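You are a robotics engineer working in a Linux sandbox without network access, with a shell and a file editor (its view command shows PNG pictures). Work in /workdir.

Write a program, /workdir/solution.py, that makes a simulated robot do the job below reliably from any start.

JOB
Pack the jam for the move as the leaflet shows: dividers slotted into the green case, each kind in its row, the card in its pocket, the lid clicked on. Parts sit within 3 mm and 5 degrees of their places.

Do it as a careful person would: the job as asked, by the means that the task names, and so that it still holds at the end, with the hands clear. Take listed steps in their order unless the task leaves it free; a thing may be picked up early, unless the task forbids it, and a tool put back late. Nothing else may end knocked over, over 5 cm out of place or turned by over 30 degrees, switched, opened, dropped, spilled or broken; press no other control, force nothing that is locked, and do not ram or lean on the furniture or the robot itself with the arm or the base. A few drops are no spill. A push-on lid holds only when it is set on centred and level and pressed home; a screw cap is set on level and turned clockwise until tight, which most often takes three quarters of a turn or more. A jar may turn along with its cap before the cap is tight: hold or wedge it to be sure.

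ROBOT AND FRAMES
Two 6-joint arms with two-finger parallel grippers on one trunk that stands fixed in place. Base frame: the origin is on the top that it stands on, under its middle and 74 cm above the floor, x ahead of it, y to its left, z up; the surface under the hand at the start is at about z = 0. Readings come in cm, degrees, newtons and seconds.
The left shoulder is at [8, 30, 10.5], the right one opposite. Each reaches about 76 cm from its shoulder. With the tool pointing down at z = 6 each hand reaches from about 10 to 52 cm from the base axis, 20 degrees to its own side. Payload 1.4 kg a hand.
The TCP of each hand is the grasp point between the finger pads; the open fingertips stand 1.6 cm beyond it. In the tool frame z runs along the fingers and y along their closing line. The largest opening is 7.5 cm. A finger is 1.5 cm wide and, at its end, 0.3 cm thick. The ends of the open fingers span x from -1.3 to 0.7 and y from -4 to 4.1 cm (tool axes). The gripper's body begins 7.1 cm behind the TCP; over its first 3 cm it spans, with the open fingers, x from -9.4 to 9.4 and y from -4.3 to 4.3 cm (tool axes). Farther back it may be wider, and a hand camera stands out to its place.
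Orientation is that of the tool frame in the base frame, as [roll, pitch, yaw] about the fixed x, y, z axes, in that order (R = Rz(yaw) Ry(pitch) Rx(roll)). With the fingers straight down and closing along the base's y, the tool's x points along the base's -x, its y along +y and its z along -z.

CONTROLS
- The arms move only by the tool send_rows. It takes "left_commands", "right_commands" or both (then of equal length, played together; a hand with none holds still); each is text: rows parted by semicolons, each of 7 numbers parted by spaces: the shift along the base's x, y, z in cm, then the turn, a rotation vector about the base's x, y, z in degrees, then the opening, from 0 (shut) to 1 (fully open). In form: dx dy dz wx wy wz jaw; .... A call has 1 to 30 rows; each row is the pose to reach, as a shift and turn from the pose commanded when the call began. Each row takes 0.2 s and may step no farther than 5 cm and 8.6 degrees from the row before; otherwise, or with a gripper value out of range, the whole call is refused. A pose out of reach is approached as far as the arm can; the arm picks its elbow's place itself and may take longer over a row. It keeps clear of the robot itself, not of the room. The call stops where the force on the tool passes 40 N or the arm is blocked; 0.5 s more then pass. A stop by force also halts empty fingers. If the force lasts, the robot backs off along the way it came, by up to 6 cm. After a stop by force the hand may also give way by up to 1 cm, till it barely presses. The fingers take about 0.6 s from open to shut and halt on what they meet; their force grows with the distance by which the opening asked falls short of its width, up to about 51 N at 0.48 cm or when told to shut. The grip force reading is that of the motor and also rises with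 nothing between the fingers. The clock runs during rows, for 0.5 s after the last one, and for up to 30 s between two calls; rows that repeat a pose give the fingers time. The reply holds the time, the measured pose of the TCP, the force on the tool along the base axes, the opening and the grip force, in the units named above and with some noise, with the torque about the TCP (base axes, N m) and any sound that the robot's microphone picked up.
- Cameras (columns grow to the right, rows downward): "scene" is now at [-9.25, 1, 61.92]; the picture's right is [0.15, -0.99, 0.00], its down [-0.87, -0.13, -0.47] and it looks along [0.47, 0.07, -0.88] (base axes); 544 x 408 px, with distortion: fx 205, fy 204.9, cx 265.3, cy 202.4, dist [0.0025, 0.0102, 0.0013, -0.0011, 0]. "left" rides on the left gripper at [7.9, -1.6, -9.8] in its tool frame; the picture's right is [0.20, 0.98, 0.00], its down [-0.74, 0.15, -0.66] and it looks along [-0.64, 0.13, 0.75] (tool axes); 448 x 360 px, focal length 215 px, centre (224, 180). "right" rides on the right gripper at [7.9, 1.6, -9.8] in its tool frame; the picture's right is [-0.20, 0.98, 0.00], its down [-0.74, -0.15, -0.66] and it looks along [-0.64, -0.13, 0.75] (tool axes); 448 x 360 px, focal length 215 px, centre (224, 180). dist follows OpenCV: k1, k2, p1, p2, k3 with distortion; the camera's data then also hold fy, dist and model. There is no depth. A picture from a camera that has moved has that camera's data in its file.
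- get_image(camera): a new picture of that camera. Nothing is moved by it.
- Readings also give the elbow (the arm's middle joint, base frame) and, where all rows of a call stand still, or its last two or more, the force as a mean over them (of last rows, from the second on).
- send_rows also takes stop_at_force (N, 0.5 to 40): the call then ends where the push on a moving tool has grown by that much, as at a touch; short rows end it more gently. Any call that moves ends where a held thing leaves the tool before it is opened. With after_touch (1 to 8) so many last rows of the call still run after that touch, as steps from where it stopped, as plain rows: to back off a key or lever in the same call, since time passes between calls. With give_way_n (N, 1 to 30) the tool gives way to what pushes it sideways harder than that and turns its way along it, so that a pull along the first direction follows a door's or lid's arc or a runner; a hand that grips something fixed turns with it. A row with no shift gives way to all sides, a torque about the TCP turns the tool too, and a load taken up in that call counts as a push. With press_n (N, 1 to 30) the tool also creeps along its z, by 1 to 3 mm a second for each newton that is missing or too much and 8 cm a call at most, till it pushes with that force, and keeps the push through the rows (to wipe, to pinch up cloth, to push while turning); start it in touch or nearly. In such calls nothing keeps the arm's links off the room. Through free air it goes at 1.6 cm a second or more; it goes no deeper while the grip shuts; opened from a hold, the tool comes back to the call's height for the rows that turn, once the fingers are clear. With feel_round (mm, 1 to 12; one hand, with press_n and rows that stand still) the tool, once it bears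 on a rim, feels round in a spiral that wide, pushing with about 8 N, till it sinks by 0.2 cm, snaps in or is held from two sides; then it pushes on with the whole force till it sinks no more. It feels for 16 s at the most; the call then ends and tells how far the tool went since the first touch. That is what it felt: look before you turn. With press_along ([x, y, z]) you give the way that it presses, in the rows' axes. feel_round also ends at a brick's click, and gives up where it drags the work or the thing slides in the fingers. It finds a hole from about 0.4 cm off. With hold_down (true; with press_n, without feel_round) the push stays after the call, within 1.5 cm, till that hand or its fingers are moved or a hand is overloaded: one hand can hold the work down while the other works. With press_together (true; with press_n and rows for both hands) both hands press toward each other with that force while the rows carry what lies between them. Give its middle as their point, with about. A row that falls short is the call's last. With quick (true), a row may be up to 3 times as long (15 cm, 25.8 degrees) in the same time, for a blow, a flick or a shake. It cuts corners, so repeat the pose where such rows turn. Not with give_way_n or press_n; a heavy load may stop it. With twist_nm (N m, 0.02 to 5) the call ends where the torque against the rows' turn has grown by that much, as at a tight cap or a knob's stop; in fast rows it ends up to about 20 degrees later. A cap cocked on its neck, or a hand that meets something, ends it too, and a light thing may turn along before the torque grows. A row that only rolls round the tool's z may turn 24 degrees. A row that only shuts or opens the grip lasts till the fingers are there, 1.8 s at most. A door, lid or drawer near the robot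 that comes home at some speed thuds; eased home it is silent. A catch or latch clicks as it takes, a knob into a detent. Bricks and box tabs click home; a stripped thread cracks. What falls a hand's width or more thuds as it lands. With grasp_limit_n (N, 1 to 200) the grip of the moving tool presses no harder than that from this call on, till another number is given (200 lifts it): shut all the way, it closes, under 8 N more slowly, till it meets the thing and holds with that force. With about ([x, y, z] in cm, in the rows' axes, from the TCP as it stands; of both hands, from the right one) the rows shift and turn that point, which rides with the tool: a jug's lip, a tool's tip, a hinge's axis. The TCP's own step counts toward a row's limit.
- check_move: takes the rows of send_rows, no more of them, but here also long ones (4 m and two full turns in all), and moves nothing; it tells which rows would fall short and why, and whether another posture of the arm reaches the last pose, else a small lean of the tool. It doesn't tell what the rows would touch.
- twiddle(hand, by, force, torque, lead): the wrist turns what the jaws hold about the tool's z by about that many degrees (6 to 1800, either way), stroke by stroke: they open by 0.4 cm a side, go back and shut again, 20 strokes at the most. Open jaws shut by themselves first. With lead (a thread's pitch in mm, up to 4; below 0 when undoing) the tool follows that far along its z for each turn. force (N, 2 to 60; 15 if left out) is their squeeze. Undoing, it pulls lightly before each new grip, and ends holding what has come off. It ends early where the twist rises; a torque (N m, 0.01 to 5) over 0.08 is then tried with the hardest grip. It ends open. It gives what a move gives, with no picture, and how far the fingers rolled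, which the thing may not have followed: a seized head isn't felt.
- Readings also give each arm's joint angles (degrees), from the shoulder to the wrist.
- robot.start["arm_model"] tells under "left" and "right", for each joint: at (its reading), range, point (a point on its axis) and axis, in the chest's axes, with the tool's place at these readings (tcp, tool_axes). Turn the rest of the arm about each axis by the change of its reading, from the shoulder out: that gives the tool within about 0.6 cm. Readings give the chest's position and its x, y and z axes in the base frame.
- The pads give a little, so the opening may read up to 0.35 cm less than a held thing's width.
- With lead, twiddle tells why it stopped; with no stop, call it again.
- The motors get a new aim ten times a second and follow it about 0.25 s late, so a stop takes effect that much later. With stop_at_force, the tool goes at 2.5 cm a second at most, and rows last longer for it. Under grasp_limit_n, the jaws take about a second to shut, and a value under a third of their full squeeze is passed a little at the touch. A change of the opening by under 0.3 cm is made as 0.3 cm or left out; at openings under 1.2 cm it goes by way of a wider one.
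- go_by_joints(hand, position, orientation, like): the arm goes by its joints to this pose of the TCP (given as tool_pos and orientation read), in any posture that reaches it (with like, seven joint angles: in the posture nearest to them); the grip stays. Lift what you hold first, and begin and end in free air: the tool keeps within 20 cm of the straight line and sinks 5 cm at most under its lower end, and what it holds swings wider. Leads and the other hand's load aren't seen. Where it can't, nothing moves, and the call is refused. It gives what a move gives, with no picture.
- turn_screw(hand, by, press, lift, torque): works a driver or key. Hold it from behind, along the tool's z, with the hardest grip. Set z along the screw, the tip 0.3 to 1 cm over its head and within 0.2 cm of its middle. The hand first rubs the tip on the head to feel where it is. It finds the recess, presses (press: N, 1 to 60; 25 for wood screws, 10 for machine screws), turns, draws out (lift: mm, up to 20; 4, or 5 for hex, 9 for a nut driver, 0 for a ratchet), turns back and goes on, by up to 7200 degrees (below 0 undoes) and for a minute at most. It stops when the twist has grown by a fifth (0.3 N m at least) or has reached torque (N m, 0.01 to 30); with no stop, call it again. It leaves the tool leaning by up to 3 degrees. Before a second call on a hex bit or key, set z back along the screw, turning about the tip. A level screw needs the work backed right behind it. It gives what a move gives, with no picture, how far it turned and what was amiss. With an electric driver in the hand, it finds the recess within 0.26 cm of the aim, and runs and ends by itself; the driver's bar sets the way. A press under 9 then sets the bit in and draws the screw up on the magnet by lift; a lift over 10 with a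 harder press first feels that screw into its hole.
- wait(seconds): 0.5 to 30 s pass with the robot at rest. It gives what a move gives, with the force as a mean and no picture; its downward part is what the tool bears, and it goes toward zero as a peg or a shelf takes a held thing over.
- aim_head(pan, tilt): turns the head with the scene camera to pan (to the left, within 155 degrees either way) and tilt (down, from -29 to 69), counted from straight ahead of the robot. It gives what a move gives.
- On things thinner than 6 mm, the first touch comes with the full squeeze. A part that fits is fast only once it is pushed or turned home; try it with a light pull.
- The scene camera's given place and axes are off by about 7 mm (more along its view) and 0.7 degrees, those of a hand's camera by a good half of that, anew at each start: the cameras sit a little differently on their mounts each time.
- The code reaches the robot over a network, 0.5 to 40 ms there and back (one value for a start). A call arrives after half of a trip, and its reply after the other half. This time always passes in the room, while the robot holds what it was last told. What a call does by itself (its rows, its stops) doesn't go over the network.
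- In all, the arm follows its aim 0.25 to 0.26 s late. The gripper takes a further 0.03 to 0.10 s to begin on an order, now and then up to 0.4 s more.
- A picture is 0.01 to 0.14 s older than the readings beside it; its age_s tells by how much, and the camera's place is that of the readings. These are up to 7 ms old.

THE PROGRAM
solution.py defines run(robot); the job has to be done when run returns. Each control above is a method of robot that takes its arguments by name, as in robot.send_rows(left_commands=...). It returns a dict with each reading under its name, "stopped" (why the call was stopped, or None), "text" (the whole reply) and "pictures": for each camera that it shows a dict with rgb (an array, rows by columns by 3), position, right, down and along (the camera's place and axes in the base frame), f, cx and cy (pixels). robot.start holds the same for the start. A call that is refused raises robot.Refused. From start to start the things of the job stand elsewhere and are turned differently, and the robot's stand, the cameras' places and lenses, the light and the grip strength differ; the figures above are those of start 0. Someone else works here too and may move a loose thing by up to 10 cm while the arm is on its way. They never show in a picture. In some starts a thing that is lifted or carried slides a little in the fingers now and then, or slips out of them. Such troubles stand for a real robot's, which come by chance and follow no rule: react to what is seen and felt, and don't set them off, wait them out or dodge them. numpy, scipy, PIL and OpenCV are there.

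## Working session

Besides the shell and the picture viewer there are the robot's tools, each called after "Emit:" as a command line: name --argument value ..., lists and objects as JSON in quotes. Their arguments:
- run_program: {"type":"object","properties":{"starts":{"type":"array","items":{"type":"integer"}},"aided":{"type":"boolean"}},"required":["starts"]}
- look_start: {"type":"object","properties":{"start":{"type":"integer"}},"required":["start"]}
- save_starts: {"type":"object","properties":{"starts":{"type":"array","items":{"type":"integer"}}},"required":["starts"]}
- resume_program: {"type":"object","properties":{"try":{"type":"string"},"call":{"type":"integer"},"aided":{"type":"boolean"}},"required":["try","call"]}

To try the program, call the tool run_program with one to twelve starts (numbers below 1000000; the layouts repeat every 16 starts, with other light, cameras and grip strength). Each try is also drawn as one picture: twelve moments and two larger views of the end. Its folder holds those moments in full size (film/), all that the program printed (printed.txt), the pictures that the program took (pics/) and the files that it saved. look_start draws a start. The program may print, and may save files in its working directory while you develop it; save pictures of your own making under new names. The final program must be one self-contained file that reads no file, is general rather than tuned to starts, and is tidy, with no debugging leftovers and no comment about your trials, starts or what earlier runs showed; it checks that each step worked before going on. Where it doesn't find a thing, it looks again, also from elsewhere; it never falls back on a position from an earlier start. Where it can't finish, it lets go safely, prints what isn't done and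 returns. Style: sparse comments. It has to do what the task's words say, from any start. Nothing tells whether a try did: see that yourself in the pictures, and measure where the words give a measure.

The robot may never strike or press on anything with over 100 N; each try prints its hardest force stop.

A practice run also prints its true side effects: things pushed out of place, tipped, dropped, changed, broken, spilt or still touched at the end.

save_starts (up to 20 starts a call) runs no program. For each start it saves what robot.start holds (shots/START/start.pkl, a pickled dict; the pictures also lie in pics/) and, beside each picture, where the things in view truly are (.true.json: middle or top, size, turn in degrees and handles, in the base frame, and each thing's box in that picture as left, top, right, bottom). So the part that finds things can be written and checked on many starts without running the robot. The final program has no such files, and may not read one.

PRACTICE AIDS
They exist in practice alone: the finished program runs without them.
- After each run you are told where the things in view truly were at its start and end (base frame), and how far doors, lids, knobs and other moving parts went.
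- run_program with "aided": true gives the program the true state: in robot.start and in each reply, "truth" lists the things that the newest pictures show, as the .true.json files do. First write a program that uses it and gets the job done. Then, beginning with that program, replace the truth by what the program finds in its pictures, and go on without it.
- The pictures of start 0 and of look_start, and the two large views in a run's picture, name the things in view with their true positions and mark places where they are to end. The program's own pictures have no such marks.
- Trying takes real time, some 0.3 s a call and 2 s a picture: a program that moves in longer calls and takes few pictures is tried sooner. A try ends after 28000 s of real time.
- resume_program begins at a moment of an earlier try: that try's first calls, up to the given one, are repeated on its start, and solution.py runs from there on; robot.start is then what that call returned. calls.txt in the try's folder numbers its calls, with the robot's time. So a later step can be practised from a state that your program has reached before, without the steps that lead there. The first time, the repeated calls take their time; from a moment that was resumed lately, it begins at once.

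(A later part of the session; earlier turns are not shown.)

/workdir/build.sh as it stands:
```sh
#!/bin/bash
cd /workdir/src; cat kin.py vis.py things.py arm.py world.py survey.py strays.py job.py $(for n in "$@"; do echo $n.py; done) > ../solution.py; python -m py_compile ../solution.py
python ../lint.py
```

Emit:
run_program --starts '[104,105,106,107,108,109,110,111,113,114,115,149]'

```text
start 104: the program ran to its end; ended at 877 s after 649 calls; force stops 0; side effects: none; picture: runs/049_start104/film.png
truly, at the start (base frame, cm): jam case middle [33.5, -8.2, 2.6], turned -91.0 degrees; white divider middle [30.6, -22.4, 3.0], turned 175.0 degrees; blue divider middle [30.1, -28.3, 3.0], turned 175.0 degrees; white divider middle [30.3, -25.4, 3.0], turned 175.0 degrees; blue divider middle [29.8, -31.3, 3.0], turned 175.0 degrees; fragile card middle [29.6, -34.3, 4.2], turned 175.0 degrees; cherry jam jar middle [35.5, 17.4, 3.4], turned 116.0 degrees; cherry jam jar middle [56.5, 13.6, 3.4], turned 75.0 degrees; cherry jam jar middle [44.8, 25.9, 3.4], turned 110.0 degrees; peach jam jar middle [49.8, 36.1, 3.4], turned -23.0 degrees; peach jam jar middle [27.9, 17.5, 3.4], turned 5.0 degrees; peach jam jar middle [32.9, 29.8, 3.4], turned 142.0 degrees; fig jam jar middle [18.8, 21.1, 3.4], turned 33.0 degrees; fig jam jar middle [15.8, -1.0, 3.4], turned -81.0 degrees; fig jam jar middle [20.4, 11.3, 3.4], turned 154.0 degrees; clear lid middle [36.7, -52.7, 2.8], turned -138.0 degrees
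truly, at the end (base frame, cm): jam case middle [33.6, -8.2, 2.6], turned -91.0 degrees; white divider middle [37.1, -8.2, 2.6], turned -90.0 degrees; blue divider middle [34.2, -11.1, 2.6], turned 180.0 degrees; white divider middle [31.2, -8.1, 2.6], turned -90.0 degrees; blue divider middle [34.1, -5.2, 2.6], turned 180.0 degrees; fragile card middle [23.9, -8.0, 3.8], turned -90.0 degrees; cherry jam jar middle [39.9, -8.2, 3.8], turned 87.0 degrees; cherry jam jar middle [40.0, -14.0, 3.8], turned 90.0 degrees; cherry jam jar middle [40.1, -2.2, 3.8], turned 65.0 degrees; peach jam jar middle [34.2, -8.2, 3.8], turned -83.0 degrees; peach jam jar middle [34.0, -14.2, 3.8], turned -10.0 degrees; peach jam jar middle [34.2, -2.2, 3.8], turned 97.0 degrees; fig jam jar middle [28.1, -14.0, 3.8], turned 3.0 degrees; fig jam jar middle [28.2, -8.2, 3.8], turned -125.0 degrees; fig jam jar middle [28.3, -2.2, 3.8], turned 154.0 degrees; clear lid middle [34.2, -8.2, 7.2], turned -90.0 degrees

start 105: the program ran to its end; ended at 789 s after 600 calls; force stops 0; side effects: none; picture: runs/049_start105/film.png
truly, at the start (base frame, cm): jam case middle [36.2, 22.2, 2.6], turned -179.0 degrees; white divider middle [32.3, 6.7, 3.0], turned 179.0 degrees; blue divider middle [32.2, 0.7, 3.0], turned 179.0 degrees; white divider middle [32.3, 3.7, 3.0], turned 179.0 degrees; blue divider middle [32.2, -2.3, 3.0], turned 179.0 degrees; fragile card middle [32.1, -5.3, 4.2], turned 179.0 degrees; cherry jam jar middle [6.7, 51.1, 3.4], turned -83.0 degrees; cherry jam jar middle [21.9, 49.2, 3.4], turned -166.0 degrees; cherry jam jar middle [29.2, 38.7, 3.4], turned 117.0 degrees; peach jam jar middle [19.8, 61.2, 3.4], turned 120.0 degrees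; peach jam jar middle [21.6, 24.6, 3.4], turned -96.0 degrees; peach jam jar middle [52.2, 51.1, 3.4], turned 56.0 degrees; fig jam jar middle [41.7, 39.2, 3.4], turned -94.0 degrees; fig jam jar middle [34.6, 47.5, 3.4], turned 158.0 degrees; fig jam jar middle [33.0, 57.9, 3.4], turned -118.0 degrees; clear lid middle [44.7, -22.8, 2.8], turned -47.0 degrees
truly, at the end (base frame, cm): jam case middle [36.2, 22.2, 2.6], turned -179.0 degrees; white divider middle [36.2, 18.7, 2.6], turned -179.0 degrees; blue divider middle [33.2, 21.6, 2.6], turned 91.0 degrees; white divider middle [36.1, 24.5, 2.6], turned -179.0 degrees; blue divider middle [39.1, 21.7, 2.6], turned 91.0 degrees; fragile card middle [36.0, 31.8, 3.8], turned -180.0 degrees; cherry jam jar middle [30.4, 15.6, 3.8], turned 144.0 degrees; cherry jam jar middle [36.3, 15.7, 3.8], turned 91.0 degrees; cherry jam jar middle [42.1, 15.8, 3.8], turned 44.0 degrees; peach jam jar middle [30.3, 21.5, 3.8], turned 2.0 degrees; peach jam jar middle [36.2, 21.5, 3.8], turned -154.0 degrees; peach jam jar middle [42.1, 21.7, 3.8], turned -2.0 degrees; fig jam jar middle [41.9, 27.7, 3.8], turned -107.0 degrees; fig jam jar middle [36.1, 27.6, 3.8], turned 131.0 degrees; fig jam jar middle [30.1, 27.5, 3.8], turned -160.0 degrees; clear lid middle [36.2, 21.6, 7.2], turned -179.0 degrees

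start 106: the program ran to its end; ended at 777 s after 596 calls; force stops 0; side effects: none; picture: runs/049_start106/film.png
truly, at the start (base frame, cm): jam case middle [32.9, 1.8, 2.6], turned 103.0 degrees; white divider middle [33.0, -13.0, 3.0], turned -180.0 degrees; blue divider middle [33.0, -19.0, 3.0], turned 180.0 degrees; white divider middle [33.0, -16.0, 3.0], turned -180.0 degrees; blue divider middle [33.0, -22.0, 3.0], turned 180.0 degrees; fragile card middle [33.0, -25.0, 4.2], turned -180.0 degrees; cherry jam jar middle [32.0, 39.7, 3.4], turned -57.0 degrees; cherry jam jar middle [32.0, 18.7, 3.4], turned 175.0 degrees; cherry jam jar middle [42.7, 27.7, 3.4], turned 70.0 degrees; peach jam jar middle [30.3, 51.8, 3.4], turned -38.0 degrees; peach jam jar middle [23.0, 34.8, 3.4], turned 106.0 degrees; peach jam jar middle [43.2, 40.8, 3.4], turned -105.0 degrees; fig jam jar middle [13.8, 18.7, 3.4], turned 156.0 degrees; fig jam jar middle [33.0, 28.5, 3.4], turned -121.0 degrees; fig jam jar middle [24.9, 20.4, 3.4], turned -6.0 degrees; clear lid middle [44.3, -43.1, 2.8], turned -144.0 degrees
truly, at the end (base frame, cm): jam case middle [32.9, 1.8, 2.6], turned 103.0 degrees; white divider middle [29.4, 1.1, 2.6], turned -77.0 degrees; blue divider middle [31.7, 4.6, 2.6], turned -167.0 degrees; white divider middle [35.2, 2.3, 2.6], turned -77.0 degrees; blue divider middle [32.9, -1.2, 2.6], turned -167.0 degrees; fragile card middle [42.5, 3.9, 3.8], turned -77.0 degrees; cherry jam jar middle [25.3, 6.3, 3.8], turned -118.0 degrees; cherry jam jar middle [27.8, -5.4, 3.8], turned 144.0 degrees; cherry jam jar middle [26.5, 0.5, 3.8], turned 9.0 degrees; peach jam jar middle [32.3, 1.8, 3.8], turned -115.0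 degrees; peach jam jar middle [33.7, -4.0, 3.8], turned 30.0 degrees; peach jam jar middle [31.0, 7.5, 3.8], turned -151.0 degrees; fig jam jar middle [39.4, -2.7, 3.8], turned 140.0 degrees; fig jam jar middle [36.7, 8.9, 3.8], turned -151.0 degrees; fig jam jar middle [38.1, 2.9, 3.8], turned -22.0 degrees; clear lid middle [32.3, 1.7, 7.2], turned -77.0 degrees

start 107: the program ran to its end; ended at 872 s after 634 calls; force stops 0; side effects: none; picture: runs/049_start107/film.png
truly, at the start (base frame, cm): jam case middle [33.3, -6.6, 2.6], turned -89.0 degrees; white divider middle [23.4, -24.2, 3.0], turned -151.0 degrees; blue divider middle [26.3, -29.4, 3.0], turned -151.0 degrees; white divider middle [24.8, -26.8, 3.0], turned -151.0 degrees; blue divider middle [27.7, -32.0, 3.0], turned -151.0 degrees; fragile card middle [29.2, -34.6, 4.2], turned -151.0 degrees; cherry jam jar middle [36.4, 12.1, 3.4], turned -40.0 degrees; cherry jam jar middle [14.9, 24.0, 3.4], turned -59.0 degrees; cherry jam jar middle [20.2, 11.1, 3.4], turned -88.0 degrees; peach jam jar middle [60.4, 21.9, 3.4], turned 152.0 degrees; peach jam jar middle [42.1, 37.3, 3.4], turned -63.0 degrees; peach jam jar middle [13.1, 14.8, 3.4], turned 89.0 degrees; fig jam jar middle [46.5, 18.2, 3.4], turned 43.0 degrees; fig jam jar middle [15.6, -12.4, 3.4], turned -104.0 degrees; fig jam jar middle [10.1, -3.3, 3.4], turned 77.0 degrees; clear lid middle [41.5, -52.1, 2.8], turned -19.0 degrees
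truly, at the end (base frame, cm): jam case middle [33.3, -6.6, 2.6], turned -89.0 degrees; white divider middle [36.9, -6.5, 2.6], turned -89.0 degrees; blue divider middle [34.0, -9.5, 2.6], turned -179.0 degrees; white divider middle [30.9, -6.7, 2.6], turned -89.0 degrees; blue divider middle [33.9, -3.6, 2.6], turned -179.0 degrees; fragile card middle [23.6, -7.0, 3.8], turned -88.0 degrees; cherry jam jar middle [39.7, -0.4, 3.8], turned -52.0 degrees; cherry jam jar middle [39.9, -12.4, 3.8], turned -116.0 degrees; cherry jam jar middle [39.8, -6.5, 3.8], turned -116.0 degrees; peach jam jar middle [34.1, -12.4, 3.8], turned 124.0 degrees; peach jam jar middle [33.8, -0.7, 3.8], turned -121.0 degrees; peach jam jar middle [33.9, -6.6, 3.8], turned 46.0 degrees; fig jam jar middle [27.8, -0.8, 3.8], turned 15.0 degrees; fig jam jar middle [27.9, -6.8, 3.8], turned -116.0 degrees; fig jam jar middle [28.1, -12.7, 3.8], turned 50.0 degrees; clear lid middle [33.9, -6.6, 7.2], turned 92.0 degrees

start 108: the program ran to its end; ended at 831 s after 626 calls; force stops 0; side effects: none; picture: runs/049_start108/film.png
truly, at the start (base frame, cm): jam case middle [30.8, -1.0, 2.6], turned -1.0 degrees; white divider middle [23.4, -15.0, 3.0], turned 175.0 degrees; blue divider middle [22.9, -20.9, 3.0], turned 175.0 degrees; white divider middle [23.2, -17.9, 3.0], turned 175.0 degrees; blue divider middle [22.6, -23.9, 3.0], turned 175.0 degrees; fragile card middle [22.3, -26.9, 4.2], turned 175.0 degrees; cherry jam jar middle [29.4, 21.0, 3.4], turned 129.0 degrees; cherry jam jar middle [18.3, 18.6, 3.4], turned -166.0 degrees; cherry jam jar middle [34.5, 29.4, 3.4], turned -64.0 degrees; peach jam jar middle [43.7, 29.7, 3.4], turned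 -126.0 degrees; peach jam jar middle [19.9, 26.3, 3.4], turned 78.0 degrees; peach jam jar middle [33.5, 38.4, 3.4], turned -8.0 degrees; fig jam jar middle [24.5, 48.6, 3.4], turned 90.0 degrees; fig jam jar middle [19.0, 37.9, 3.4], turned 179.0 degrees; fig jam jar middle [37.3, 48.9, 3.4], turned -77.0 degrees; clear lid middle [42.5, -41.5, 2.8], turned -13.0 degrees
truly, at the end (base frame, cm): jam case middle [30.8, -1.0, 2.6], turned -1.0 degrees; white divider middle [30.8, 2.5, 2.6], turned 179.0 degrees; blue divider middle [33.8, -0.5, 2.6], turned -91.0 degrees; white divider middle [30.7, -3.4, 2.6], turned 179.0 degrees; blue divider middle [27.9, -0.4, 2.6], turned -91.0 degrees; fragile card middle [30.6, -10.7, 3.8], turned 179.0 degrees; cherry jam jar middle [30.9, 5.5, 3.8], turned 83.0 degrees; cherry jam jar middle [36.8, 5.4, 3.8], turned 163.0 degrees; cherry jam jar middle [24.9, 5.6, 3.8], turned -111.0 degrees; peach jam jar middle [24.9, -0.2, 3.8], turned -171.0 degrees; peach jam jar middle [36.7, -0.6, 3.8], turned 17.0 degrees; peach jam jar middle [30.9, -0.5, 3.8], turned -69.0 degrees; fig jam jar middle [30.6, -6.3, 3.8], turned -16.0 degrees; fig jam jar middle [36.6, -6.3, 3.8], turned 73.0 degrees; fig jam jar middle [24.8, -6.1, 3.8], turned -153.0 degrees; clear lid middle [30.8, -0.4, 7.2], turned -1.0 degrees

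start 109: the program ran to its end; ended at 785 s after 613 calls; force stops 0; side effects: none; picture: runs/049_start109/film.png
truly, at the start (base frame, cm): jam case middle [23.0, 1.8, 2.6], turned -179.0 degrees; white divider middle [36.1, -18.1, 3.0], turned -180.0 degrees; blue divider middle [36.1, -24.1, 3.0], turned -180.0 degrees; white divider middle [36.1, -21.1, 3.0], turned -180.0 degrees; blue divider middle [36.1, -27.1, 3.0], turned -180.0 degrees; fragile card middle [36.1, -30.1, 4.2], turned -180.0 degrees; cherry jam jar middle [20.5, 45.5, 3.4], turned -51.0 degrees; cherry jam jar middle [47.3, 11.1, 3.4], turned 60.0 degrees; cherry jam jar middle [40.0, 2.7, 3.4], turned -90.0 degrees; peach jam jar middle [23.5, 35.9, 3.4], turned -107.0 degrees; peach jam jar middle [36.4, 26.4, 3.4], turned -161.0 degrees; peach jam jar middle [35.9, 16.8, 3.4], turned 93.0 degrees; fig jam jar middle [46.9, 32.8, 3.4], turned 133.0 degrees; fig jam jar middle [35.1, 35.5, 3.4], turned -20.0 degrees; fig jam jar middle [20.2, 23.5, 3.4], turned 130.0 degrees; clear lid middle [43.9, -47.1, 2.8], turned -86.0 degrees
truly, at the end (base frame, cm): jam case middle [23.0, 1.8, 2.6], turned -179.0 degrees; white divider middle [23.0, -1.8, 2.6], turned -179.0 degrees; blue divider middle [20.0, 1.1, 2.6], turned -89.0 degrees; white divider middle [22.9, 4.1, 2.6], turned -179.0 degrees; blue divider middle [25.9, 1.2, 2.6], turned -89.0 degrees; fragile card middle [22.8, 11.5, 3.8], turned 1.0 degrees; cherry jam jar middle [23.1, -4.7, 3.8], turned -170.0 degrees; cherry jam jar middle [17.2, -4.9, 3.8], turned 17.0 degrees; cherry jam jar middle [29.1, -4.7, 3.8], turned -104.0 degrees; peach jam jar middle [17.1, 1.2, 3.8], turned 148.0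 degrees; peach jam jar middle [28.8, 1.3, 3.8], turned 155.0 degrees; peach jam jar middle [23.1, 1.2, 3.8], turned 49.0 degrees; fig jam jar middle [28.8, 7.3, 3.8], turned 74.0 degrees; fig jam jar middle [22.9, 7.2, 3.8], turned -94.0 degrees; fig jam jar middle [17.0, 7.1, 3.8], turned 56.0 degrees; clear lid middle [23.0, 1.2, 7.2], turned 1.0 degrees

start 110: the program ran to its end; ended at 1029 s after 713 calls; force stops 0; side effects: none; picture: runs/049_start110/film.png
truly, at the start (base frame, cm): jam case middle [33.4, 7.0, 2.6], turned -90.0 degrees; white divider middle [34.3, -7.7, 3.0], turned -162.0 degrees; blue divider middle [36.1, -13.4, 3.0], turned -162.0 degrees; white divider middle [35.2, -10.6, 3.0], turned -162.0 degrees; blue divider middle [37.0, -16.3, 3.0], turned -162.0 degrees; fragile card middle [37.9, -19.1, 4.2], turned -162.0 degrees; cherry jam jar middle [9.6, 16.9, 3.4], turned 102.0 degrees; cherry jam jar middle [22.0, 26.7, 3.4], turned -81.0 degrees; cherry jam jar middle [46.9, 32.0, 3.4], turned 24.0 degrees; peach jam jar middle [19.3, 54.4, 3.4], turned -94.0 degrees; peach jam jar middle [38.1, 23.9, 3.4], turned -127.0 degrees; peach jam jar middle [38.4, 43.2, 3.4], turned 165.0 degrees; fig jam jar middle [46.5, 21.5, 3.4], turned 158.0 degrees; fig jam jar middle [21.0, 35.7, 3.4], turned -29.0 degrees; clear lid middle [28.2, -35.2, 2.8], turned -96.0 degrees; slotted block middle [36.1, -13.4, 1.1], turned -72.0 degrees
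truly, at the end (base frame, cm): jam case middle [33.4, 7.0, 2.6], turned -90.0 degrees; white divider middle [36.9, 7.0, 2.6], turned -90.0 degrees; blue divider middle [34.0, 4.0, 2.6], turned 180.0 degrees; white divider middle [31.0, 7.0, 2.6], turned -90.0 degrees; blue divider middle [34.0, 10.0, 2.6], turned 180.0 degrees; fragile card middle [23.7, 6.9, 3.8], turned -90.0 degrees; cherry jam jar middle [39.9, 1.1, 3.8], turned 54.0 degrees; cherry jam jar middle [39.9, 13.0, 3.8], turned -142.0 degrees; cherry jam jar middle [39.9, 7.1, 3.8], turned -6.0 degrees; peach jam jar middle [33.9, 7.0, 3.8], turned 166.0 degrees; peach jam jar middle [33.9, 1.1, 3.8], turned -158.0 degrees; peach jam jar middle [34.0, 12.9, 3.8], turned 121.0 degrees; fig jam jar middle [28.0, 13.0, 3.8], turned 112.0 degrees; fig jam jar middle [28.0, 1.2, 3.8], turned -120.0 degrees; fig jam jar middle [28.0, 7.1, 3.8], turned -147.0 degrees; clear lid middle [34.0, 7.0, 7.2], turned 90.0 degrees

start 111: the program ran to its end; ended at 811 s after 607 calls; force stops 0; side effects: none; picture: runs/049_start111/film.png
truly, at the start (base frame, cm): jam case middle [36.0, 2.5, 2.6], turned -105.0 degrees; white divider middle [37.6, -13.8, 3.0], turned 173.0 degrees; blue divider middle [36.9, -19.8, 3.0], turned 173.0 degrees; white divider middle [37.3, -16.8, 3.0], turned 173.0 degrees; blue divider middle [36.5, -22.7, 3.0], turned 173.0 degrees; fragile card middle [36.2, -25.7, 4.2], turned 173.0 degrees; cherry jam jar middle [17.5, 2.9, 3.4], turned 113.0 degrees; cherry jam jar middle [37.2, 39.7, 3.4], turned -3.0 degrees; peach jam jar middle [42.6, 19.8, 3.4], turned 165.0 degrees; peach jam jar middle [42.1, 28.3, 3.4], turned 162.0 degrees; peach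 jam jar middle [38.9, 48.5, 3.4], turned 147.0 degrees; fig jam jar middle [14.4, 17.0, 3.4], turned 89.0 degrees; fig jam jar middle [20.3, 31.6, 3.4], turned 20.0 degrees; fig jam jar middle [29.0, 23.9, 3.4], turned -33.0 degrees; clear lid middle [43.0, -42.2, 2.8], turned -66.0 degrees; slotted block middle [36.9, -19.8, 1.1], turned -97.0 degrees
truly, at the end (base frame, cm): jam case middle [36.0, 2.5, 2.6], turned -105.0 degrees; white divider middle [39.5, 1.5, 2.6], turned -105.0 degrees; blue divider middle [35.9, -0.5, 2.6], turned 165.0 degrees; white divider middle [33.8, 3.1, 2.6], turned -106.0 degrees; blue divider middle [37.5, 5.1, 2.6], turned -15.0 degrees; fragile card middle [26.7, 5.0, 3.8], turned -106.0 degrees; cherry jam jar middle [43.8, 6.6, 3.8], turned 41.0 degrees; cherry jam jar middle [40.7, -5.0, 3.8], turned 82.0 degrees; cherry jam jar middle [42.2, 0.8, 3.8], turned -63.0 degrees; peach jam jar middle [38.2, 8.0, 3.8], turned 133.0 degrees; peach jam jar middle [35.0, -3.3, 3.8], turned 101.0 degrees; peach jam jar middle [36.7, 2.4, 3.8], turned 71.0 degrees; fig jam jar middle [32.4, 9.6, 3.8], turned 58.0 degrees; fig jam jar middle [29.4, -1.7, 3.8], turned -86.0 degrees; fig jam jar middle [30.9, 4.0, 3.8], turned -64.0 degrees; clear lid middle [36.6, 2.3, 7.2], turned 75.0 degrees

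start 113: the program ran to its end; ended at 883 s after 644 calls; force stops 0; side effects: none; picture: runs/049_start113/film.png
truly, at the start (base frame, cm): jam case middle [35.5, -16.2, 2.6], turned -90.0 degrees; white divider middle [28.3, -30.8, 3.0], turned -178.0 degrees; blue divider middle [28.5, -36.8, 3.0], turned -178.0 degrees; white divider middle [28.4, -33.8, 3.0], turned -178.0 degrees; blue divider middle [28.6, -39.8, 3.0], turned -178.0 degrees; fragile card middle [28.7, -42.8, 4.2], turned -178.0 degrees; cherry jam jar middle [38.1, -0.1, 3.4], turned -13.0 degrees; cherry jam jar middle [18.0, -21.1, 3.4], turned 46.0 degrees; cherry jam jar middle [29.0, 7.3, 3.4], turned 109.0 degrees; peach jam jar middle [43.3, 15.8, 3.4], turned -120.0 degrees; peach jam jar middle [21.5, 30.2, 3.4], turned -65.0 degrees; peach jam jar middle [8.3, 12.3, 3.4], turned -13.0 degrees; fig jam jar middle [46.0, 5.5, 3.4], turned -18.0 degrees; fig jam jar middle [58.1, 12.4, 3.4], turned 179.0 degrees; fig jam jar middle [20.6, -13.1, 3.4], turned -95.0 degrees; clear lid middle [37.4, -62.9, 2.8], turned 140.0 degrees
truly, at the end (base frame, cm): jam case middle [35.5, -16.2, 2.6], turned -90.0 degrees; white divider middle [39.1, -16.2, 2.6], turned -90.0 degrees; blue divider middle [36.1, -19.1, 2.6], turned -180.0 degrees; white divider middle [33.2, -16.2, 2.6], turned -90.0 degrees; blue divider middle [36.1, -13.2, 2.6], turned -180.0 degrees; fragile card middle [25.9, -16.3, 3.8], turned -90.0 degrees; cherry jam jar middle [41.9, -10.2, 3.8], turned -14.0 degrees; cherry jam jar middle [42.1, -22.1, 3.8], turned 75.0 degrees; cherry jam jar middle [41.9, -16.1, 3.8], turned 78.0 degrees; peach jam jar middle [36.0, -10.3, 3.8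], turned -135.0 degrees; peach jam jar middle [36.0, -22.1, 3.8], turned 158.0 degrees; peach jam jar middle [36.1, -16.1, 3.8], turned -14.0 degrees; fig jam jar middle [30.2, -10.3, 3.8], turned -33.0 degrees; fig jam jar middle [30.2, -22.1, 3.8], turned 148.0 degrees; fig jam jar middle [30.1, -16.1, 3.8], turned -95.0 degrees; clear lid middle [36.1, -16.2, 7.2], turned -90.0 degrees

start 114: the program ran to its end; ended at 998 s after 740 calls; force stops 0; side effects: none; picture: runs/049_start114/film.png
truly, at the start (base frame, cm): jam case middle [37.5, -16.7, 2.6], turned 13.0 degrees; white divider middle [34.5, -33.7, 3.0], turned -166.0 degrees; blue divider middle [36.0, -39.5, 3.0], turned -166.0 degrees; white divider middle [35.3, -36.6, 3.0], turned -166.0 degrees; blue divider middle [36.8, -42.4, 3.0], turned -166.0 degrees; fragile card middle [37.5, -45.3, 4.2], turned -166.0 degrees; cherry jam jar middle [21.6, 24.3, 3.4], turned 51.0 degrees; cherry jam jar middle [18.8, -10.5, 3.4], turned -86.0 degrees; cherry jam jar middle [35.5, 7.9, 3.4], turned -13.0 degrees; peach jam jar middle [8.7, 5.9, 3.4], turned 17.0 degrees; peach jam jar middle [59.4, 9.5, 3.4], turned -24.0 degrees; peach jam jar middle [18.1, 0.9, 3.4], turned -10.0 degrees; fig jam jar middle [37.1, -0.2, 3.4], turned -88.0 degrees; fig jam jar middle [30.7, 31.1, 3.4], turned 121.0 degrees; fig jam jar middle [38.9, 17.2, 3.4], turned 42.0 degrees; clear lid middle [33.6, -62.6, 2.8], turned 9.0 degrees
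truly, at the end (base frame, cm): jam case middle [37.6, -16.7, 2.6], turned 13.0 degrees; white divider middle [36.7, -13.3, 2.6], turned -167.0 degrees; blue divider middle [40.3, -15.4, 2.6], turned -76.0 degrees; white divider middle [38.1, -19.0, 2.6], turned -167.0 degrees; blue divider middle [34.5, -16.8, 2.6], turned -77.0 degrees; fragile card middle [39.9, -26.1, 3.8], turned -166.0 degrees; cherry jam jar middle [41.8, -9.0, 3.8], turned 5.0 degrees; cherry jam jar middle [30.3, -11.7, 3.8], turned -102.0 degrees; cherry jam jar middle [36.0, -10.5, 3.8], turned -30.0 degrees; peach jam jar middle [37.3, -16.2, 3.8], turned -15.0 degrees; peach jam jar middle [43.2, -14.8, 3.8], turned -84.0 degrees; peach jam jar middle [31.7, -17.4, 3.8], turned -71.0 degrees; fig jam jar middle [32.9, -23.2, 3.8], turned -119.0 degrees; fig jam jar middle [44.6, -20.5, 3.8], turned 0.0 degrees; fig jam jar middle [38.6, -21.9, 3.8], turned -5.0 degrees; clear lid middle [37.4, -16.1, 7.2], turned 13.0 degrees

start 115: the program ran to its end; ended at 862 s after 638 calls; force stops 0; side effects: none; picture: runs/049_start115/film.png
truly, at the start (base frame, cm): jam case middle [35.4, -3.4, 2.6], turned 89.0 degrees; white divider middle [39.4, -20.6, 3.0], turned 176.0 degrees; blue divider middle [39.1, -26.6, 3.0], turned 176.0 degrees; white divider middle [39.2, -23.6, 3.0], turned 176.0 degrees; blue divider middle [38.9, -29.6, 3.0], turned 176.0 degrees; fragile card middle [38.7, -32.6, 4.2], turned 176.0 degrees; cherry jam jar middle [25.6, 34.2, 3.4], turned 83.0 degrees; cherry jam jar middle [33.6, 11.9, 3.4], turned 15.0 degrees; cherry jam jar middle [38.1, 36.8, 3.4], turned -149.0 degrees; peach jam jar middle [28.5, 24.7, 3.4],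 turned 140.0 degrees; peach jam jar middle [54.7, 18.9, 3.4], turned -16.0 degrees; peach jam jar middle [51.0, 36.2, 3.4], turned -102.0 degrees; fig jam jar middle [43.4, 12.2, 3.4], turned 139.0 degrees; fig jam jar middle [17.4, -18.1, 3.4], turned 58.0 degrees; fig jam jar middle [5.8, 8.4, 3.4], turned 96.0 degrees; clear lid middle [34.4, -52.2, 2.8], turned 47.0 degrees
truly, at the end (base frame, cm): jam case middle [35.4, -3.4, 2.6], turned 89.0 degrees; white divider middle [31.8, -3.3, 2.6], turned -91.0 degrees; blue divider middle [34.7, -0.4, 2.6], turned 179.0 degrees; white divider middle [37.7, -3.4, 2.6], turned -91.0 degrees; blue divider middle [34.7, -6.3, 2.6], turned 180.0 degrees; fragile card middle [45.1, -3.6, 3.8], turned -90.0 degrees; cherry jam jar middle [28.8, -3.4, 3.8], turned 21.0 degrees; cherry jam jar middle [28.7, -9.2, 3.8], turned -3.0 degrees; cherry jam jar middle [28.9, 2.7, 3.8], turned 164.0 degrees; peach jam jar middle [34.9, 2.5, 3.8], turned 108.0 degrees; peach jam jar middle [34.8, -9.2, 3.8], turned -33.0 degrees; peach jam jar middle [34.8, -3.2, 3.8], turned -149.0 degrees; fig jam jar middle [40.7, 2.4, 3.8], turned 121.0 degrees; fig jam jar middle [40.5, -9.3, 3.8], turned 86.0 degrees; fig jam jar middle [40.5, -3.3, 3.8], turned 168.0 degrees; clear lid middle [34.8, -3.4, 7.2], turned 89.0 degrees

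start 149: the program ran to its end; ended at 200 s after 130 calls; force stops 0; side effects: none; picture: runs/049_start149/film.png
truly, at the start (base frame, cm): jam case middle [24.5, -16.1, 2.6], turned -72.0 degrees; white divider middle [31.9, -34.1, 3.0], turned 170.0 degrees; blue divider middle [30.9, -40.0, 3.0], turned 170.0 degrees; white divider middle [31.4, -37.0, 3.0], turned 170.0 degrees; blue divider middle [30.4, -42.9, 3.0], turned 170.0 degrees; cherry jam jar middle [38.6, 30.6, 3.4], turned 168.0 degrees; cherry jam jar middle [35.4, 9.0, 3.4], turned 51.0 degrees; cherry jam jar middle [48.1, 17.7, 3.4], turned -122.0 degrees; peach jam jar middle [9.0, 11.8, 3.4], turned 18.0 degrees; peach jam jar middle [32.9, 1.1, 3.4], turned -75.0 degrees; peach jam jar middle [34.3, 21.9, 3.4], turned 45.0 degrees; fig jam jar middle [44.4, -1.5, 3.4], turned 108.0 degrees; fig jam jar middle [44.7, -24.3, 3.4], turned 134.0 degrees; fig jam jar middle [44.8, -11.4, 3.4], turned 54.0 degrees; clear lid middle [34.8, -63.2, 2.8], turned 178.0 degrees; slotted block middle [30.9, -40.0, 1.1], turned -100.0 degrees
truly, at the end (base frame, cm): jam case middle [24.5, -16.1, 2.6], turned -72.0 degrees; white divider middle [27.9, -15.0, 2.6], turned -73.0 degrees; blue divider middle [30.9, -40.0, 3.0], turned 170.0 degrees; white divider middle [31.4, -37.0, 3.0], turned 170.0 degrees; blue divider middle [30.4, -42.9, 3.0], turned 170.0 degrees; fragile card middle [29.9, -45.9, 4.2], turned 170.0 degrees; cherry jam jar middle [38.6, 30.6, 3.4], turned 168.0 degrees; cherry jam jar middle [35.4, 9.0, 3.4], turned 51.0 degrees; cherry jam jar middle [48.1, 17.7, 3.4], turned -122.0 degrees; peach jam jar middle [9.0, 11.8, 3.4], turned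 18.0 degrees; peach jam jar middle [32.9, 1.1, 3.4], turned -75.0 degrees; peach jam jar middle [34.3, 21.9, 3.4], turned 45.0 degrees; fig jam jar middle [44.4, -1.5, 3.4], turned 108.0 degrees; fig jam jar middle [44.7, -24.3, 3.4], turned 134.0 degrees; fig jam jar middle [44.8, -11.4, 3.4], turned 54.0 degrees; clear lid middle [34.8, -63.2, 2.8], turned 178.0 degrees
Stopped: no arm can bring the white divider. Not in place: white divider, blue divider, blue divider, card, cherry jar, cherry jar, cherry jar, peach jar, peach jar, peach jar, fig jar, fig jar, fig jar, lid.
```

```bash
cd /workdir
cat > ends/049.txt <<'E'
104: jam [33.6,-8.2,2.6], turned -91; white [37.1,-8.2,2.6], turned -90; blue [34.2,-11.1,2.6], turned 180; white [31.2,-8.1,2.6], turned -90; blue [34.1,-5.2,2.6], turned 180; fragile [23.9,-8.0,3.8], turned -90; cherry [39.9,-8.2,3.8]; cherry [40.0,-14.0,3.8]; cherry [40.1,-2.2,3.8]; peach [34.2,-8.2,3.8]; peach [34.0,-14.2,3.8]; peach [34.2,-2.2,3.8]; fig [28.1,-14.0,3.8]; fig [28.2,-8.2,3.8]; fig [28.3,-2.2,3.8]; clear [34.2,-8.2,7.2], turned -90
105: jam [36.2,22.2,2.6], turned -179; white [36.2,18.7,2.6], turned -179; blue [33.2,21.6,2.6], turned 91; white [36.1,24.5,2.6], turned -179; blue [39.1,21.7,2.6], turned 91; fragile [36.0,31.8,3.8], turned -180; cherry [30.4,15.6,3.8]; cherry [36.3,15.7,3.8]; cherry [42.1,15.8,3.8]; peach [30.3,21.5,3.8]; peach [36.2,21.5,3.8]; peach [42.1,21.7,3.8]; fig [41.9,27.7,3.8]; fig [36.1,27.6,3.8]; fig [30.1,27.5,3.8]; clear [36.2,21.6,7.2], turned -179
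106: jam [32.9,1.8,2.6], turned 103; white [29.4,1.1,2.6], turned -77; blue [31.7,4.6,2.6], turned -167; white [35.2,2.3,2.6], turned -77; blue [32.9,-1.2,2.6], turned -167; fragile [42.5,3.9,3.8], turned -77; cherry [25.3,6.3,3.8]; cherry [27.8,-5.4,3.8]; cherry [26.5,0.5,3.8]; peach [32.3,1.8,3.8]; peach [33.7,-4.0,3.8]; peach [31.0,7.5,3.8]; fig [39.4,-2.7,3.8]; fig [36.7,8.9,3.8]; fig [38.1,2.9,3.8]; clear [32.3,1.7,7.2], turned -77
107: jam [33.3,-6.6,2.6], turned -89; white [36.9,-6.5,2.6], turned -89; blue [34.0,-9.5,2.6], turned -179; white [30.9,-6.7,2.6], turned -89; blue [33.9,-3.6,2.6], turned -179; fragile [23.6,-7.0,3.8], turned -88; cherry [39.7,-0.4,3.8]; cherry [39.9,-12.4,3.8]; cherry [39.8,-6.5,3.8]; peach [34.1,-12.4,3.8]; peach [33.8,-0.7,3.8]; peach [33.9,-6.6,3.8]; fig [27.8,-0.8,3.8]; fig [27.9,-6.8,3.8]; fig [28.1,-12.7,3.8]; clear [33.9,-6.6,7.2], turned 92
108: jam [30.8,-1.0,2.6], turned -1; white [30.8,2.5,2.6], turned 179; blue [33.8,-0.5,2.6], turned -91; white [30.7,-3.4,2.6], turned 179; blue [27.9,-0.4,2.6], turned -91; fragile [30.6,-10.7,3.8], turned 179; cherry [30.9,5.5,3.8]; cherry [36.8,5.4,3.8]; cherry [24.9,5.6,3.8]; peach [24.9,-0.2,3.8]; peach [36.7,-0.6,3.8]; peach [30.9,-0.5,3.8]; fig [30.6,-6.3,3.8]; fig [36.6,-6.3,3.8]; fig [24.8,-6.1,3.8]; clear [30.8,-0.4,7.2], turned -1
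109: jam [23.0,1.8,2.6], turned -179; white [23.0,-1.8,2.6], turned -179; blue [20.0,1.1,2.6], turned -89; white [22.9,4.1,2.6], turned -179; blue [25.9,1.2,2.6], turned -89; fragile [22.8,11.5,3.8], turned 1; cherry [23.1,-4.7,3.8]; cherry [17.2,-4.9,3.8]; cherry [29.1,-4.7,3.8]; peach [17.1,1.2,3.8]; peach [28.8,1.3,3.8]; peach [23.1,1.2,3.8]; fig [28.8,7.3,3.8]; fig [22.9,7.2,3.8]; fig [17.0,7.1,3.8]; clear [23.0,1.2,7.2], turned 1
110: jam [33.4,7.0,2.6], turned -90; white [36.9,7.0,2.6], turned -90; blue [34.0,4.0,2.6], turned 180; white [31.0,7.0,2.6], turned -90; blue [34.0,10.0,2.6], turned 180; fragile [23.7,6.9,3.8], turned -90; cherry [39.9,1.1,3.8]; cherry [39.9,13.0,3.8]; cherry [39.9,7.1,3.8]; peach [33.9,7.0,3.8]; peach [33.9,1.1,3.8]; peach [34.0,12.9,3.8]; fig [28.0,13.0,3.8]; fig [28.0,1.2,3.8]; fig [28.0,7.1,3.8]; clear [34.0,7.0,7.2], turned 90
111: jam [36.0,2.5,2.6], turned -105; white [39.5,1.5,2.6], turned -105; blue [35.9,-0.5,2.6], turned 165; white [33.8,3.1,2.6], turned -106; blue [37.5,5.1,2.6], turned -15; fragile [26.7,5.0,3.8], turned -106; cherry [43.8,6.6,3.8]; cherry [40.7,-5.0,3.8]; cherry [42.2,0.8,3.8]; peach [38.2,8.0,3.8]; peach [35.0,-3.3,3.8]; peach [36.7,2.4,3.8]; fig [32.4,9.6,3.8]; fig [29.4,-1.7,3.8]; fig [30.9,4.0,3.8]; clear [36.6,2.3,7.2], turned 75
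113: jam [35.5,-16.2,2.6], turned -90; white [39.1,-16.2,2.6], turned -90; blue [36.1,-19.1,2.6], turned -180; white [33.2,-16.2,2.6], turned -90; blue [36.1,-13.2,2.6], turned -180; fragile [25.9,-16.3,3.8], turned -90; cherry [41.9,-10.2,3.8]; cherry [42.1,-22.1,3.8]; cherry [41.9,-16.1,3.8]; peach [36.0,-10.3,3.8]; peach [36.0,-22.1,3.8]; peach [36.1,-16.1,3.8]; fig [30.2,-10.3,3.8]; fig [30.2,-22.1,3.8]; fig [30.1,-16.1,3.8]; clear [36.1,-16.2,7.2], turned -90
114: jam [37.6,-16.7,2.6], turned 13; white [36.7,-13.3,2.6], turned -167; blue [40.3,-15.4,2.6], turned -76; white [38.1,-19.0,2.6], turned -167; blue [34.5,-16.8,2.6], turned -77; fragile [39.9,-26.1,3.8], turned -166; cherry [41.8,-9.0,3.8]; cherry [30.3,-11.7,3.8]; cherry [36.0,-10.5,3.8]; peach [37.3,-16.2,3.8]; peach [43.2,-14.8,3.8]; peach [31.7,-17.4,3.8]; fig [32.9,-23.2,3.8]; fig [44.6,-20.5,3.8]; fig [38.6,-21.9,3.8]; clear [37.4,-16.1,7.2], turned 13
115: jam [35.4,-3.4,2.6], turned 89; white [31.8,-3.3,2.6], turned -91; blue [34.7,-0.4,2.6], turned 179; white [37.7,-3.4,2.6], turned -91; blue [34.7,-6.3,2.6], turned 180; fragile [45.1,-3.6,3.8], turned -90; cherry [28.8,-3.4,3.8]; cherry [28.7,-9.2,3.8]; cherry [28.9,2.7,3.8]; peach [34.9,2.5,3.8]; peach [34.8,-9.2,3.8]; peach [34.8,-3.2,3.8]; fig [40.7,2.4,3.8]; fig [40.5,-9.3,3.8]; fig [40.5,-3.3,3.8]; clear [34.8,-3.4,7.2], turned 89
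E
python score.py ends/049.txt; cut -c1-90 runs/049_start149/calls.txt | sed -n 88,130p; ./build.sh dbg ex6
```

```text
104 sites 15 worst peach 0.18 turn 0.5 | 2 8 3 8 7 15 11 11 7 18 6 10 11 0 7
105 sites 15 worst fig 0.12 turn 1.0 | 5 5 5 5 7 4 4 6 4 11 4 11 11 12 4
106 sites 15 worst fig 0.17 turn 0.5 | 4 2 6 7 16 10 9 8 8 12 4 8 17 10 2
107 sites 15 worst cherry 0.17 turn 0.5 | 6 6 5 10 13 17 7 5 12 6 1 8 11 7 1
108 sites 15 worst fig 0.14 turn 0.1 | 5 7 4 7 1 3 4 10 11 6 14 8 14 11 3
109 sites 15 worst cherry 0.14 turn 0.0 | 4 4 4 4 6 3 7 14 13 9 12 12 13 13 3
110 sites 15 worst fig 0.15 turn 0.2 | 3 5 3 6 7 2 9 8 8 10 5 13 15 14 3
111 sites 15 worst cherry 0.17 turn 0.7 | 5 6 2 11 4 17 9 13 2 10 11 10 12 13 3
113 sites 15 worst fig 0.15 turn 0.4 | 7 3 5 3 9 7 9 10 7 14 7 4 4 15 3
114 sites 15 worst fig 0.19 turn 0.5 | 6 4 1 4 9 3 6 12 14 8 10 15 8 19 2
115 sites 15 worst fig 0.22 turn 0.9 | 2 10 1 2 11 14 6 9 7 16 17 6 8 22 6
88 140.4 s send_rows
89 142.1 s send_rows
90 143.9 s send_rows
91 145.4 s send_rows
92 145.4 s get_image
93 146.6 s send_rows
94 148.0 s send_rows
95 149.1 s send_rows
96 150.9 s send_rows
97 150.9 s get_image
98 152.3 s send_rows
99 156.1 s send_rows
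100 159.6 s send_rows
101 161.2 s aim_head
102 161.2 s get_image
103 163.4 s aim_head
104 163.5 s get_image
105 165.1 s aim_head
106 165.1 s get_image
107 170.1 s aim_head
108 170.1 s get_image
109 172.3 s aim_head
110 172.3 s get_image
111 174.0 s aim_head
112 174.0 s get_image
113 178.9 s aim_head
114 178.9 s get_image
115 181.1 s aim_head
116 181.1 s get_image
117 182.8 s aim_head
118 182.8 s get_image
119 187.4 s aim_head
120 187.4 s get_image
121 189.7 s aim_head
122 189.7 s get_image
123 191.3 s aim_head
124 191.3 s get_image
125 196.0 s aim_head
126 196.0 s get_image
127 198.2 s aim_head
128 198.2 s get_image
129 199.8 s aim_head
130 199.8 s get_image
ATTR? w sum 288
```

View /workdir/runs/049_start149/film.png

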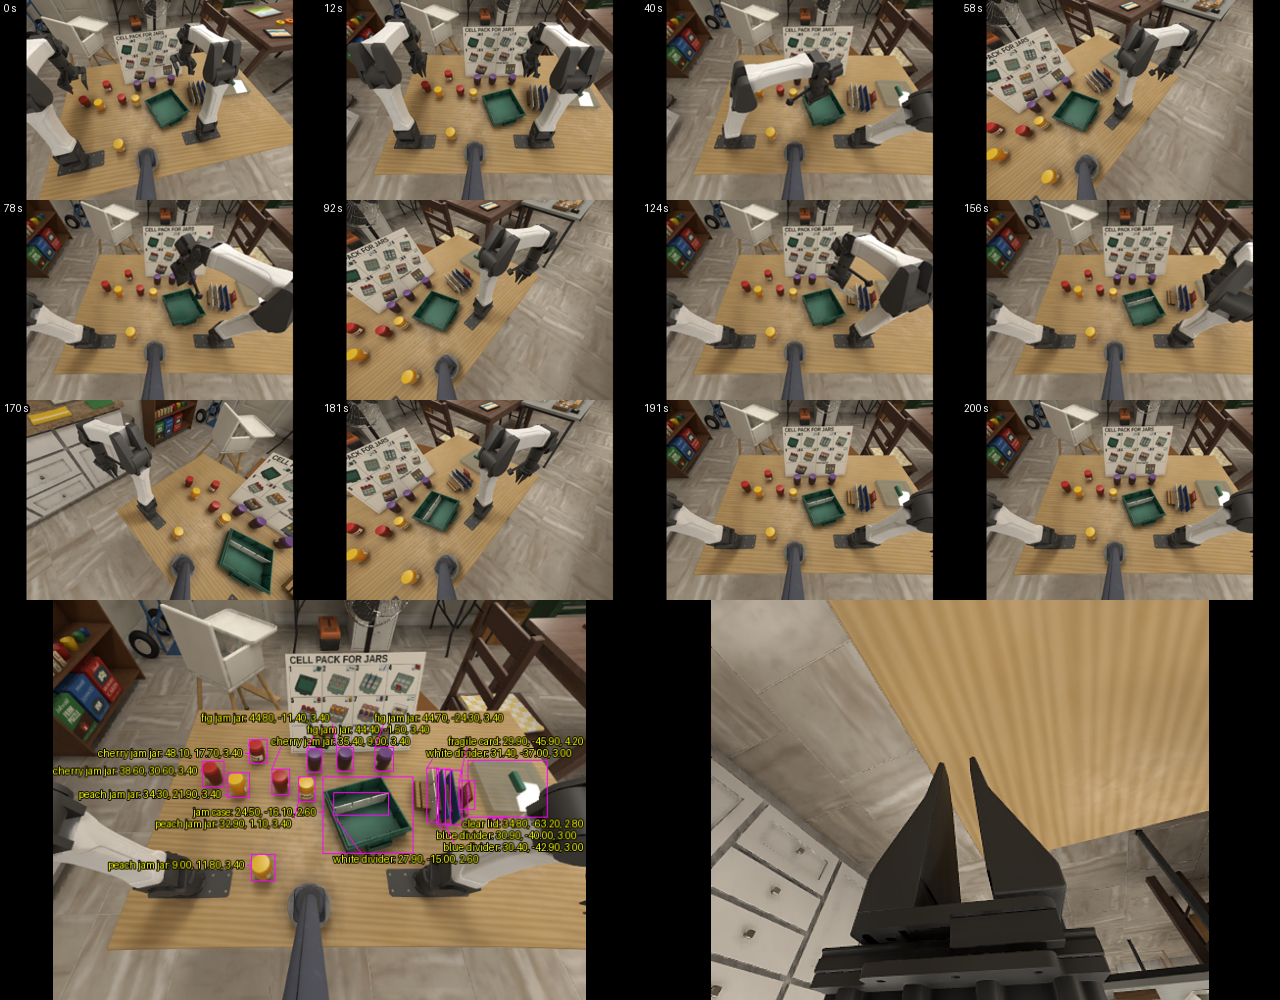

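Emit:
run_program --starts '[149]' --aided true

```text
start 149: the program ran to its end; ended at 841 s after 611 calls; force stops 0; side effects: none; picture: runs/050_start149/film.png
truly, at the start (base frame, cm): jam case middle [24.5, -16.1, 2.6], turned -72.0 degrees; white divider middle [31.9, -34.1, 3.0], turned 170.0 degrees; blue divider middle [30.9, -40.0, 3.0], turned 170.0 degrees; white divider middle [31.4, -37.0, 3.0], turned 170.0 degrees; blue divider middle [30.4, -42.9, 3.0], turned 170.0 degrees; cherry jam jar middle [38.6, 30.6, 3.4], turned 168.0 degrees; cherry jam jar middle [35.4, 9.0, 3.4], turned 51.0 degrees; cherry jam jar middle [48.1, 17.7, 3.4], turned -122.0 degrees; peach jam jar middle [9.0, 11.8, 3.4], turned 18.0 degrees; peach jam jar middle [32.9, 1.1, 3.4], turned -75.0 degrees; peach jam jar middle [34.3, 21.9, 3.4], turned 45.0 degrees; fig jam jar middle [44.4, -1.5, 3.4], turned 108.0 degrees; fig jam jar middle [44.7, -24.3, 3.4], turned 134.0 degrees; fig jam jar middle [44.8, -11.4, 3.4], turned 54.0 degrees; clear lid middle [34.8, -63.2, 2.8], turned 178.0 degrees; slotted block middle [30.9, -40.0, 1.1], turned -100.0 degrees
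truly, at the end (base frame, cm): jam case middle [24.5, -16.1, 2.6], turned -72.0 degrees; white divider middle [27.9, -15.0, 2.6], turned -73.0 degrees; blue divider middle [25.9, -18.7, 2.6], turned -163.0 degrees; white divider middle [22.2, -16.8, 2.6], turned -72.0 degrees; blue divider middle [24.2, -13.0, 2.6], turned -162.0 degrees; fragile card middle [15.3, -19.0, 3.8], turned -72.0 degrees; cherry jam jar middle [28.9, -8.4, 3.8], turned 114.0 degrees; cherry jam jar middle [32.4, -19.8, 3.8], turned 11.0 degrees; cherry jam jar middle [30.7, -14.2, 3.8], turned -162.0 degrees; peach jam jar middle [26.7, -21.5, 3.8], turned -43.0 degrees; peach jam jar middle [24.9, -15.9, 3.8], turned -85.0 degrees; peach jam jar middle [23.3, -10.2, 3.8], turned -11.0 degrees; fig jam jar middle [21.0, -23.3, 3.8], turned 52.0 degrees; fig jam jar middle [19.3, -17.6, 3.8], turned 153.0 degrees; fig jam jar middle [17.5, -12.1, 3.8], turned 89.0 degrees; clear lid middle [25.0, -15.9, 7.2], turned -72.0 degrees
FINAL  w2 b8 w7 b12 f10 cj9 cj14 cj11 pj20 pj17 pj12 fj29 fj21 fj14 c7
 0 drops 1 troubles
END t=840/993
```

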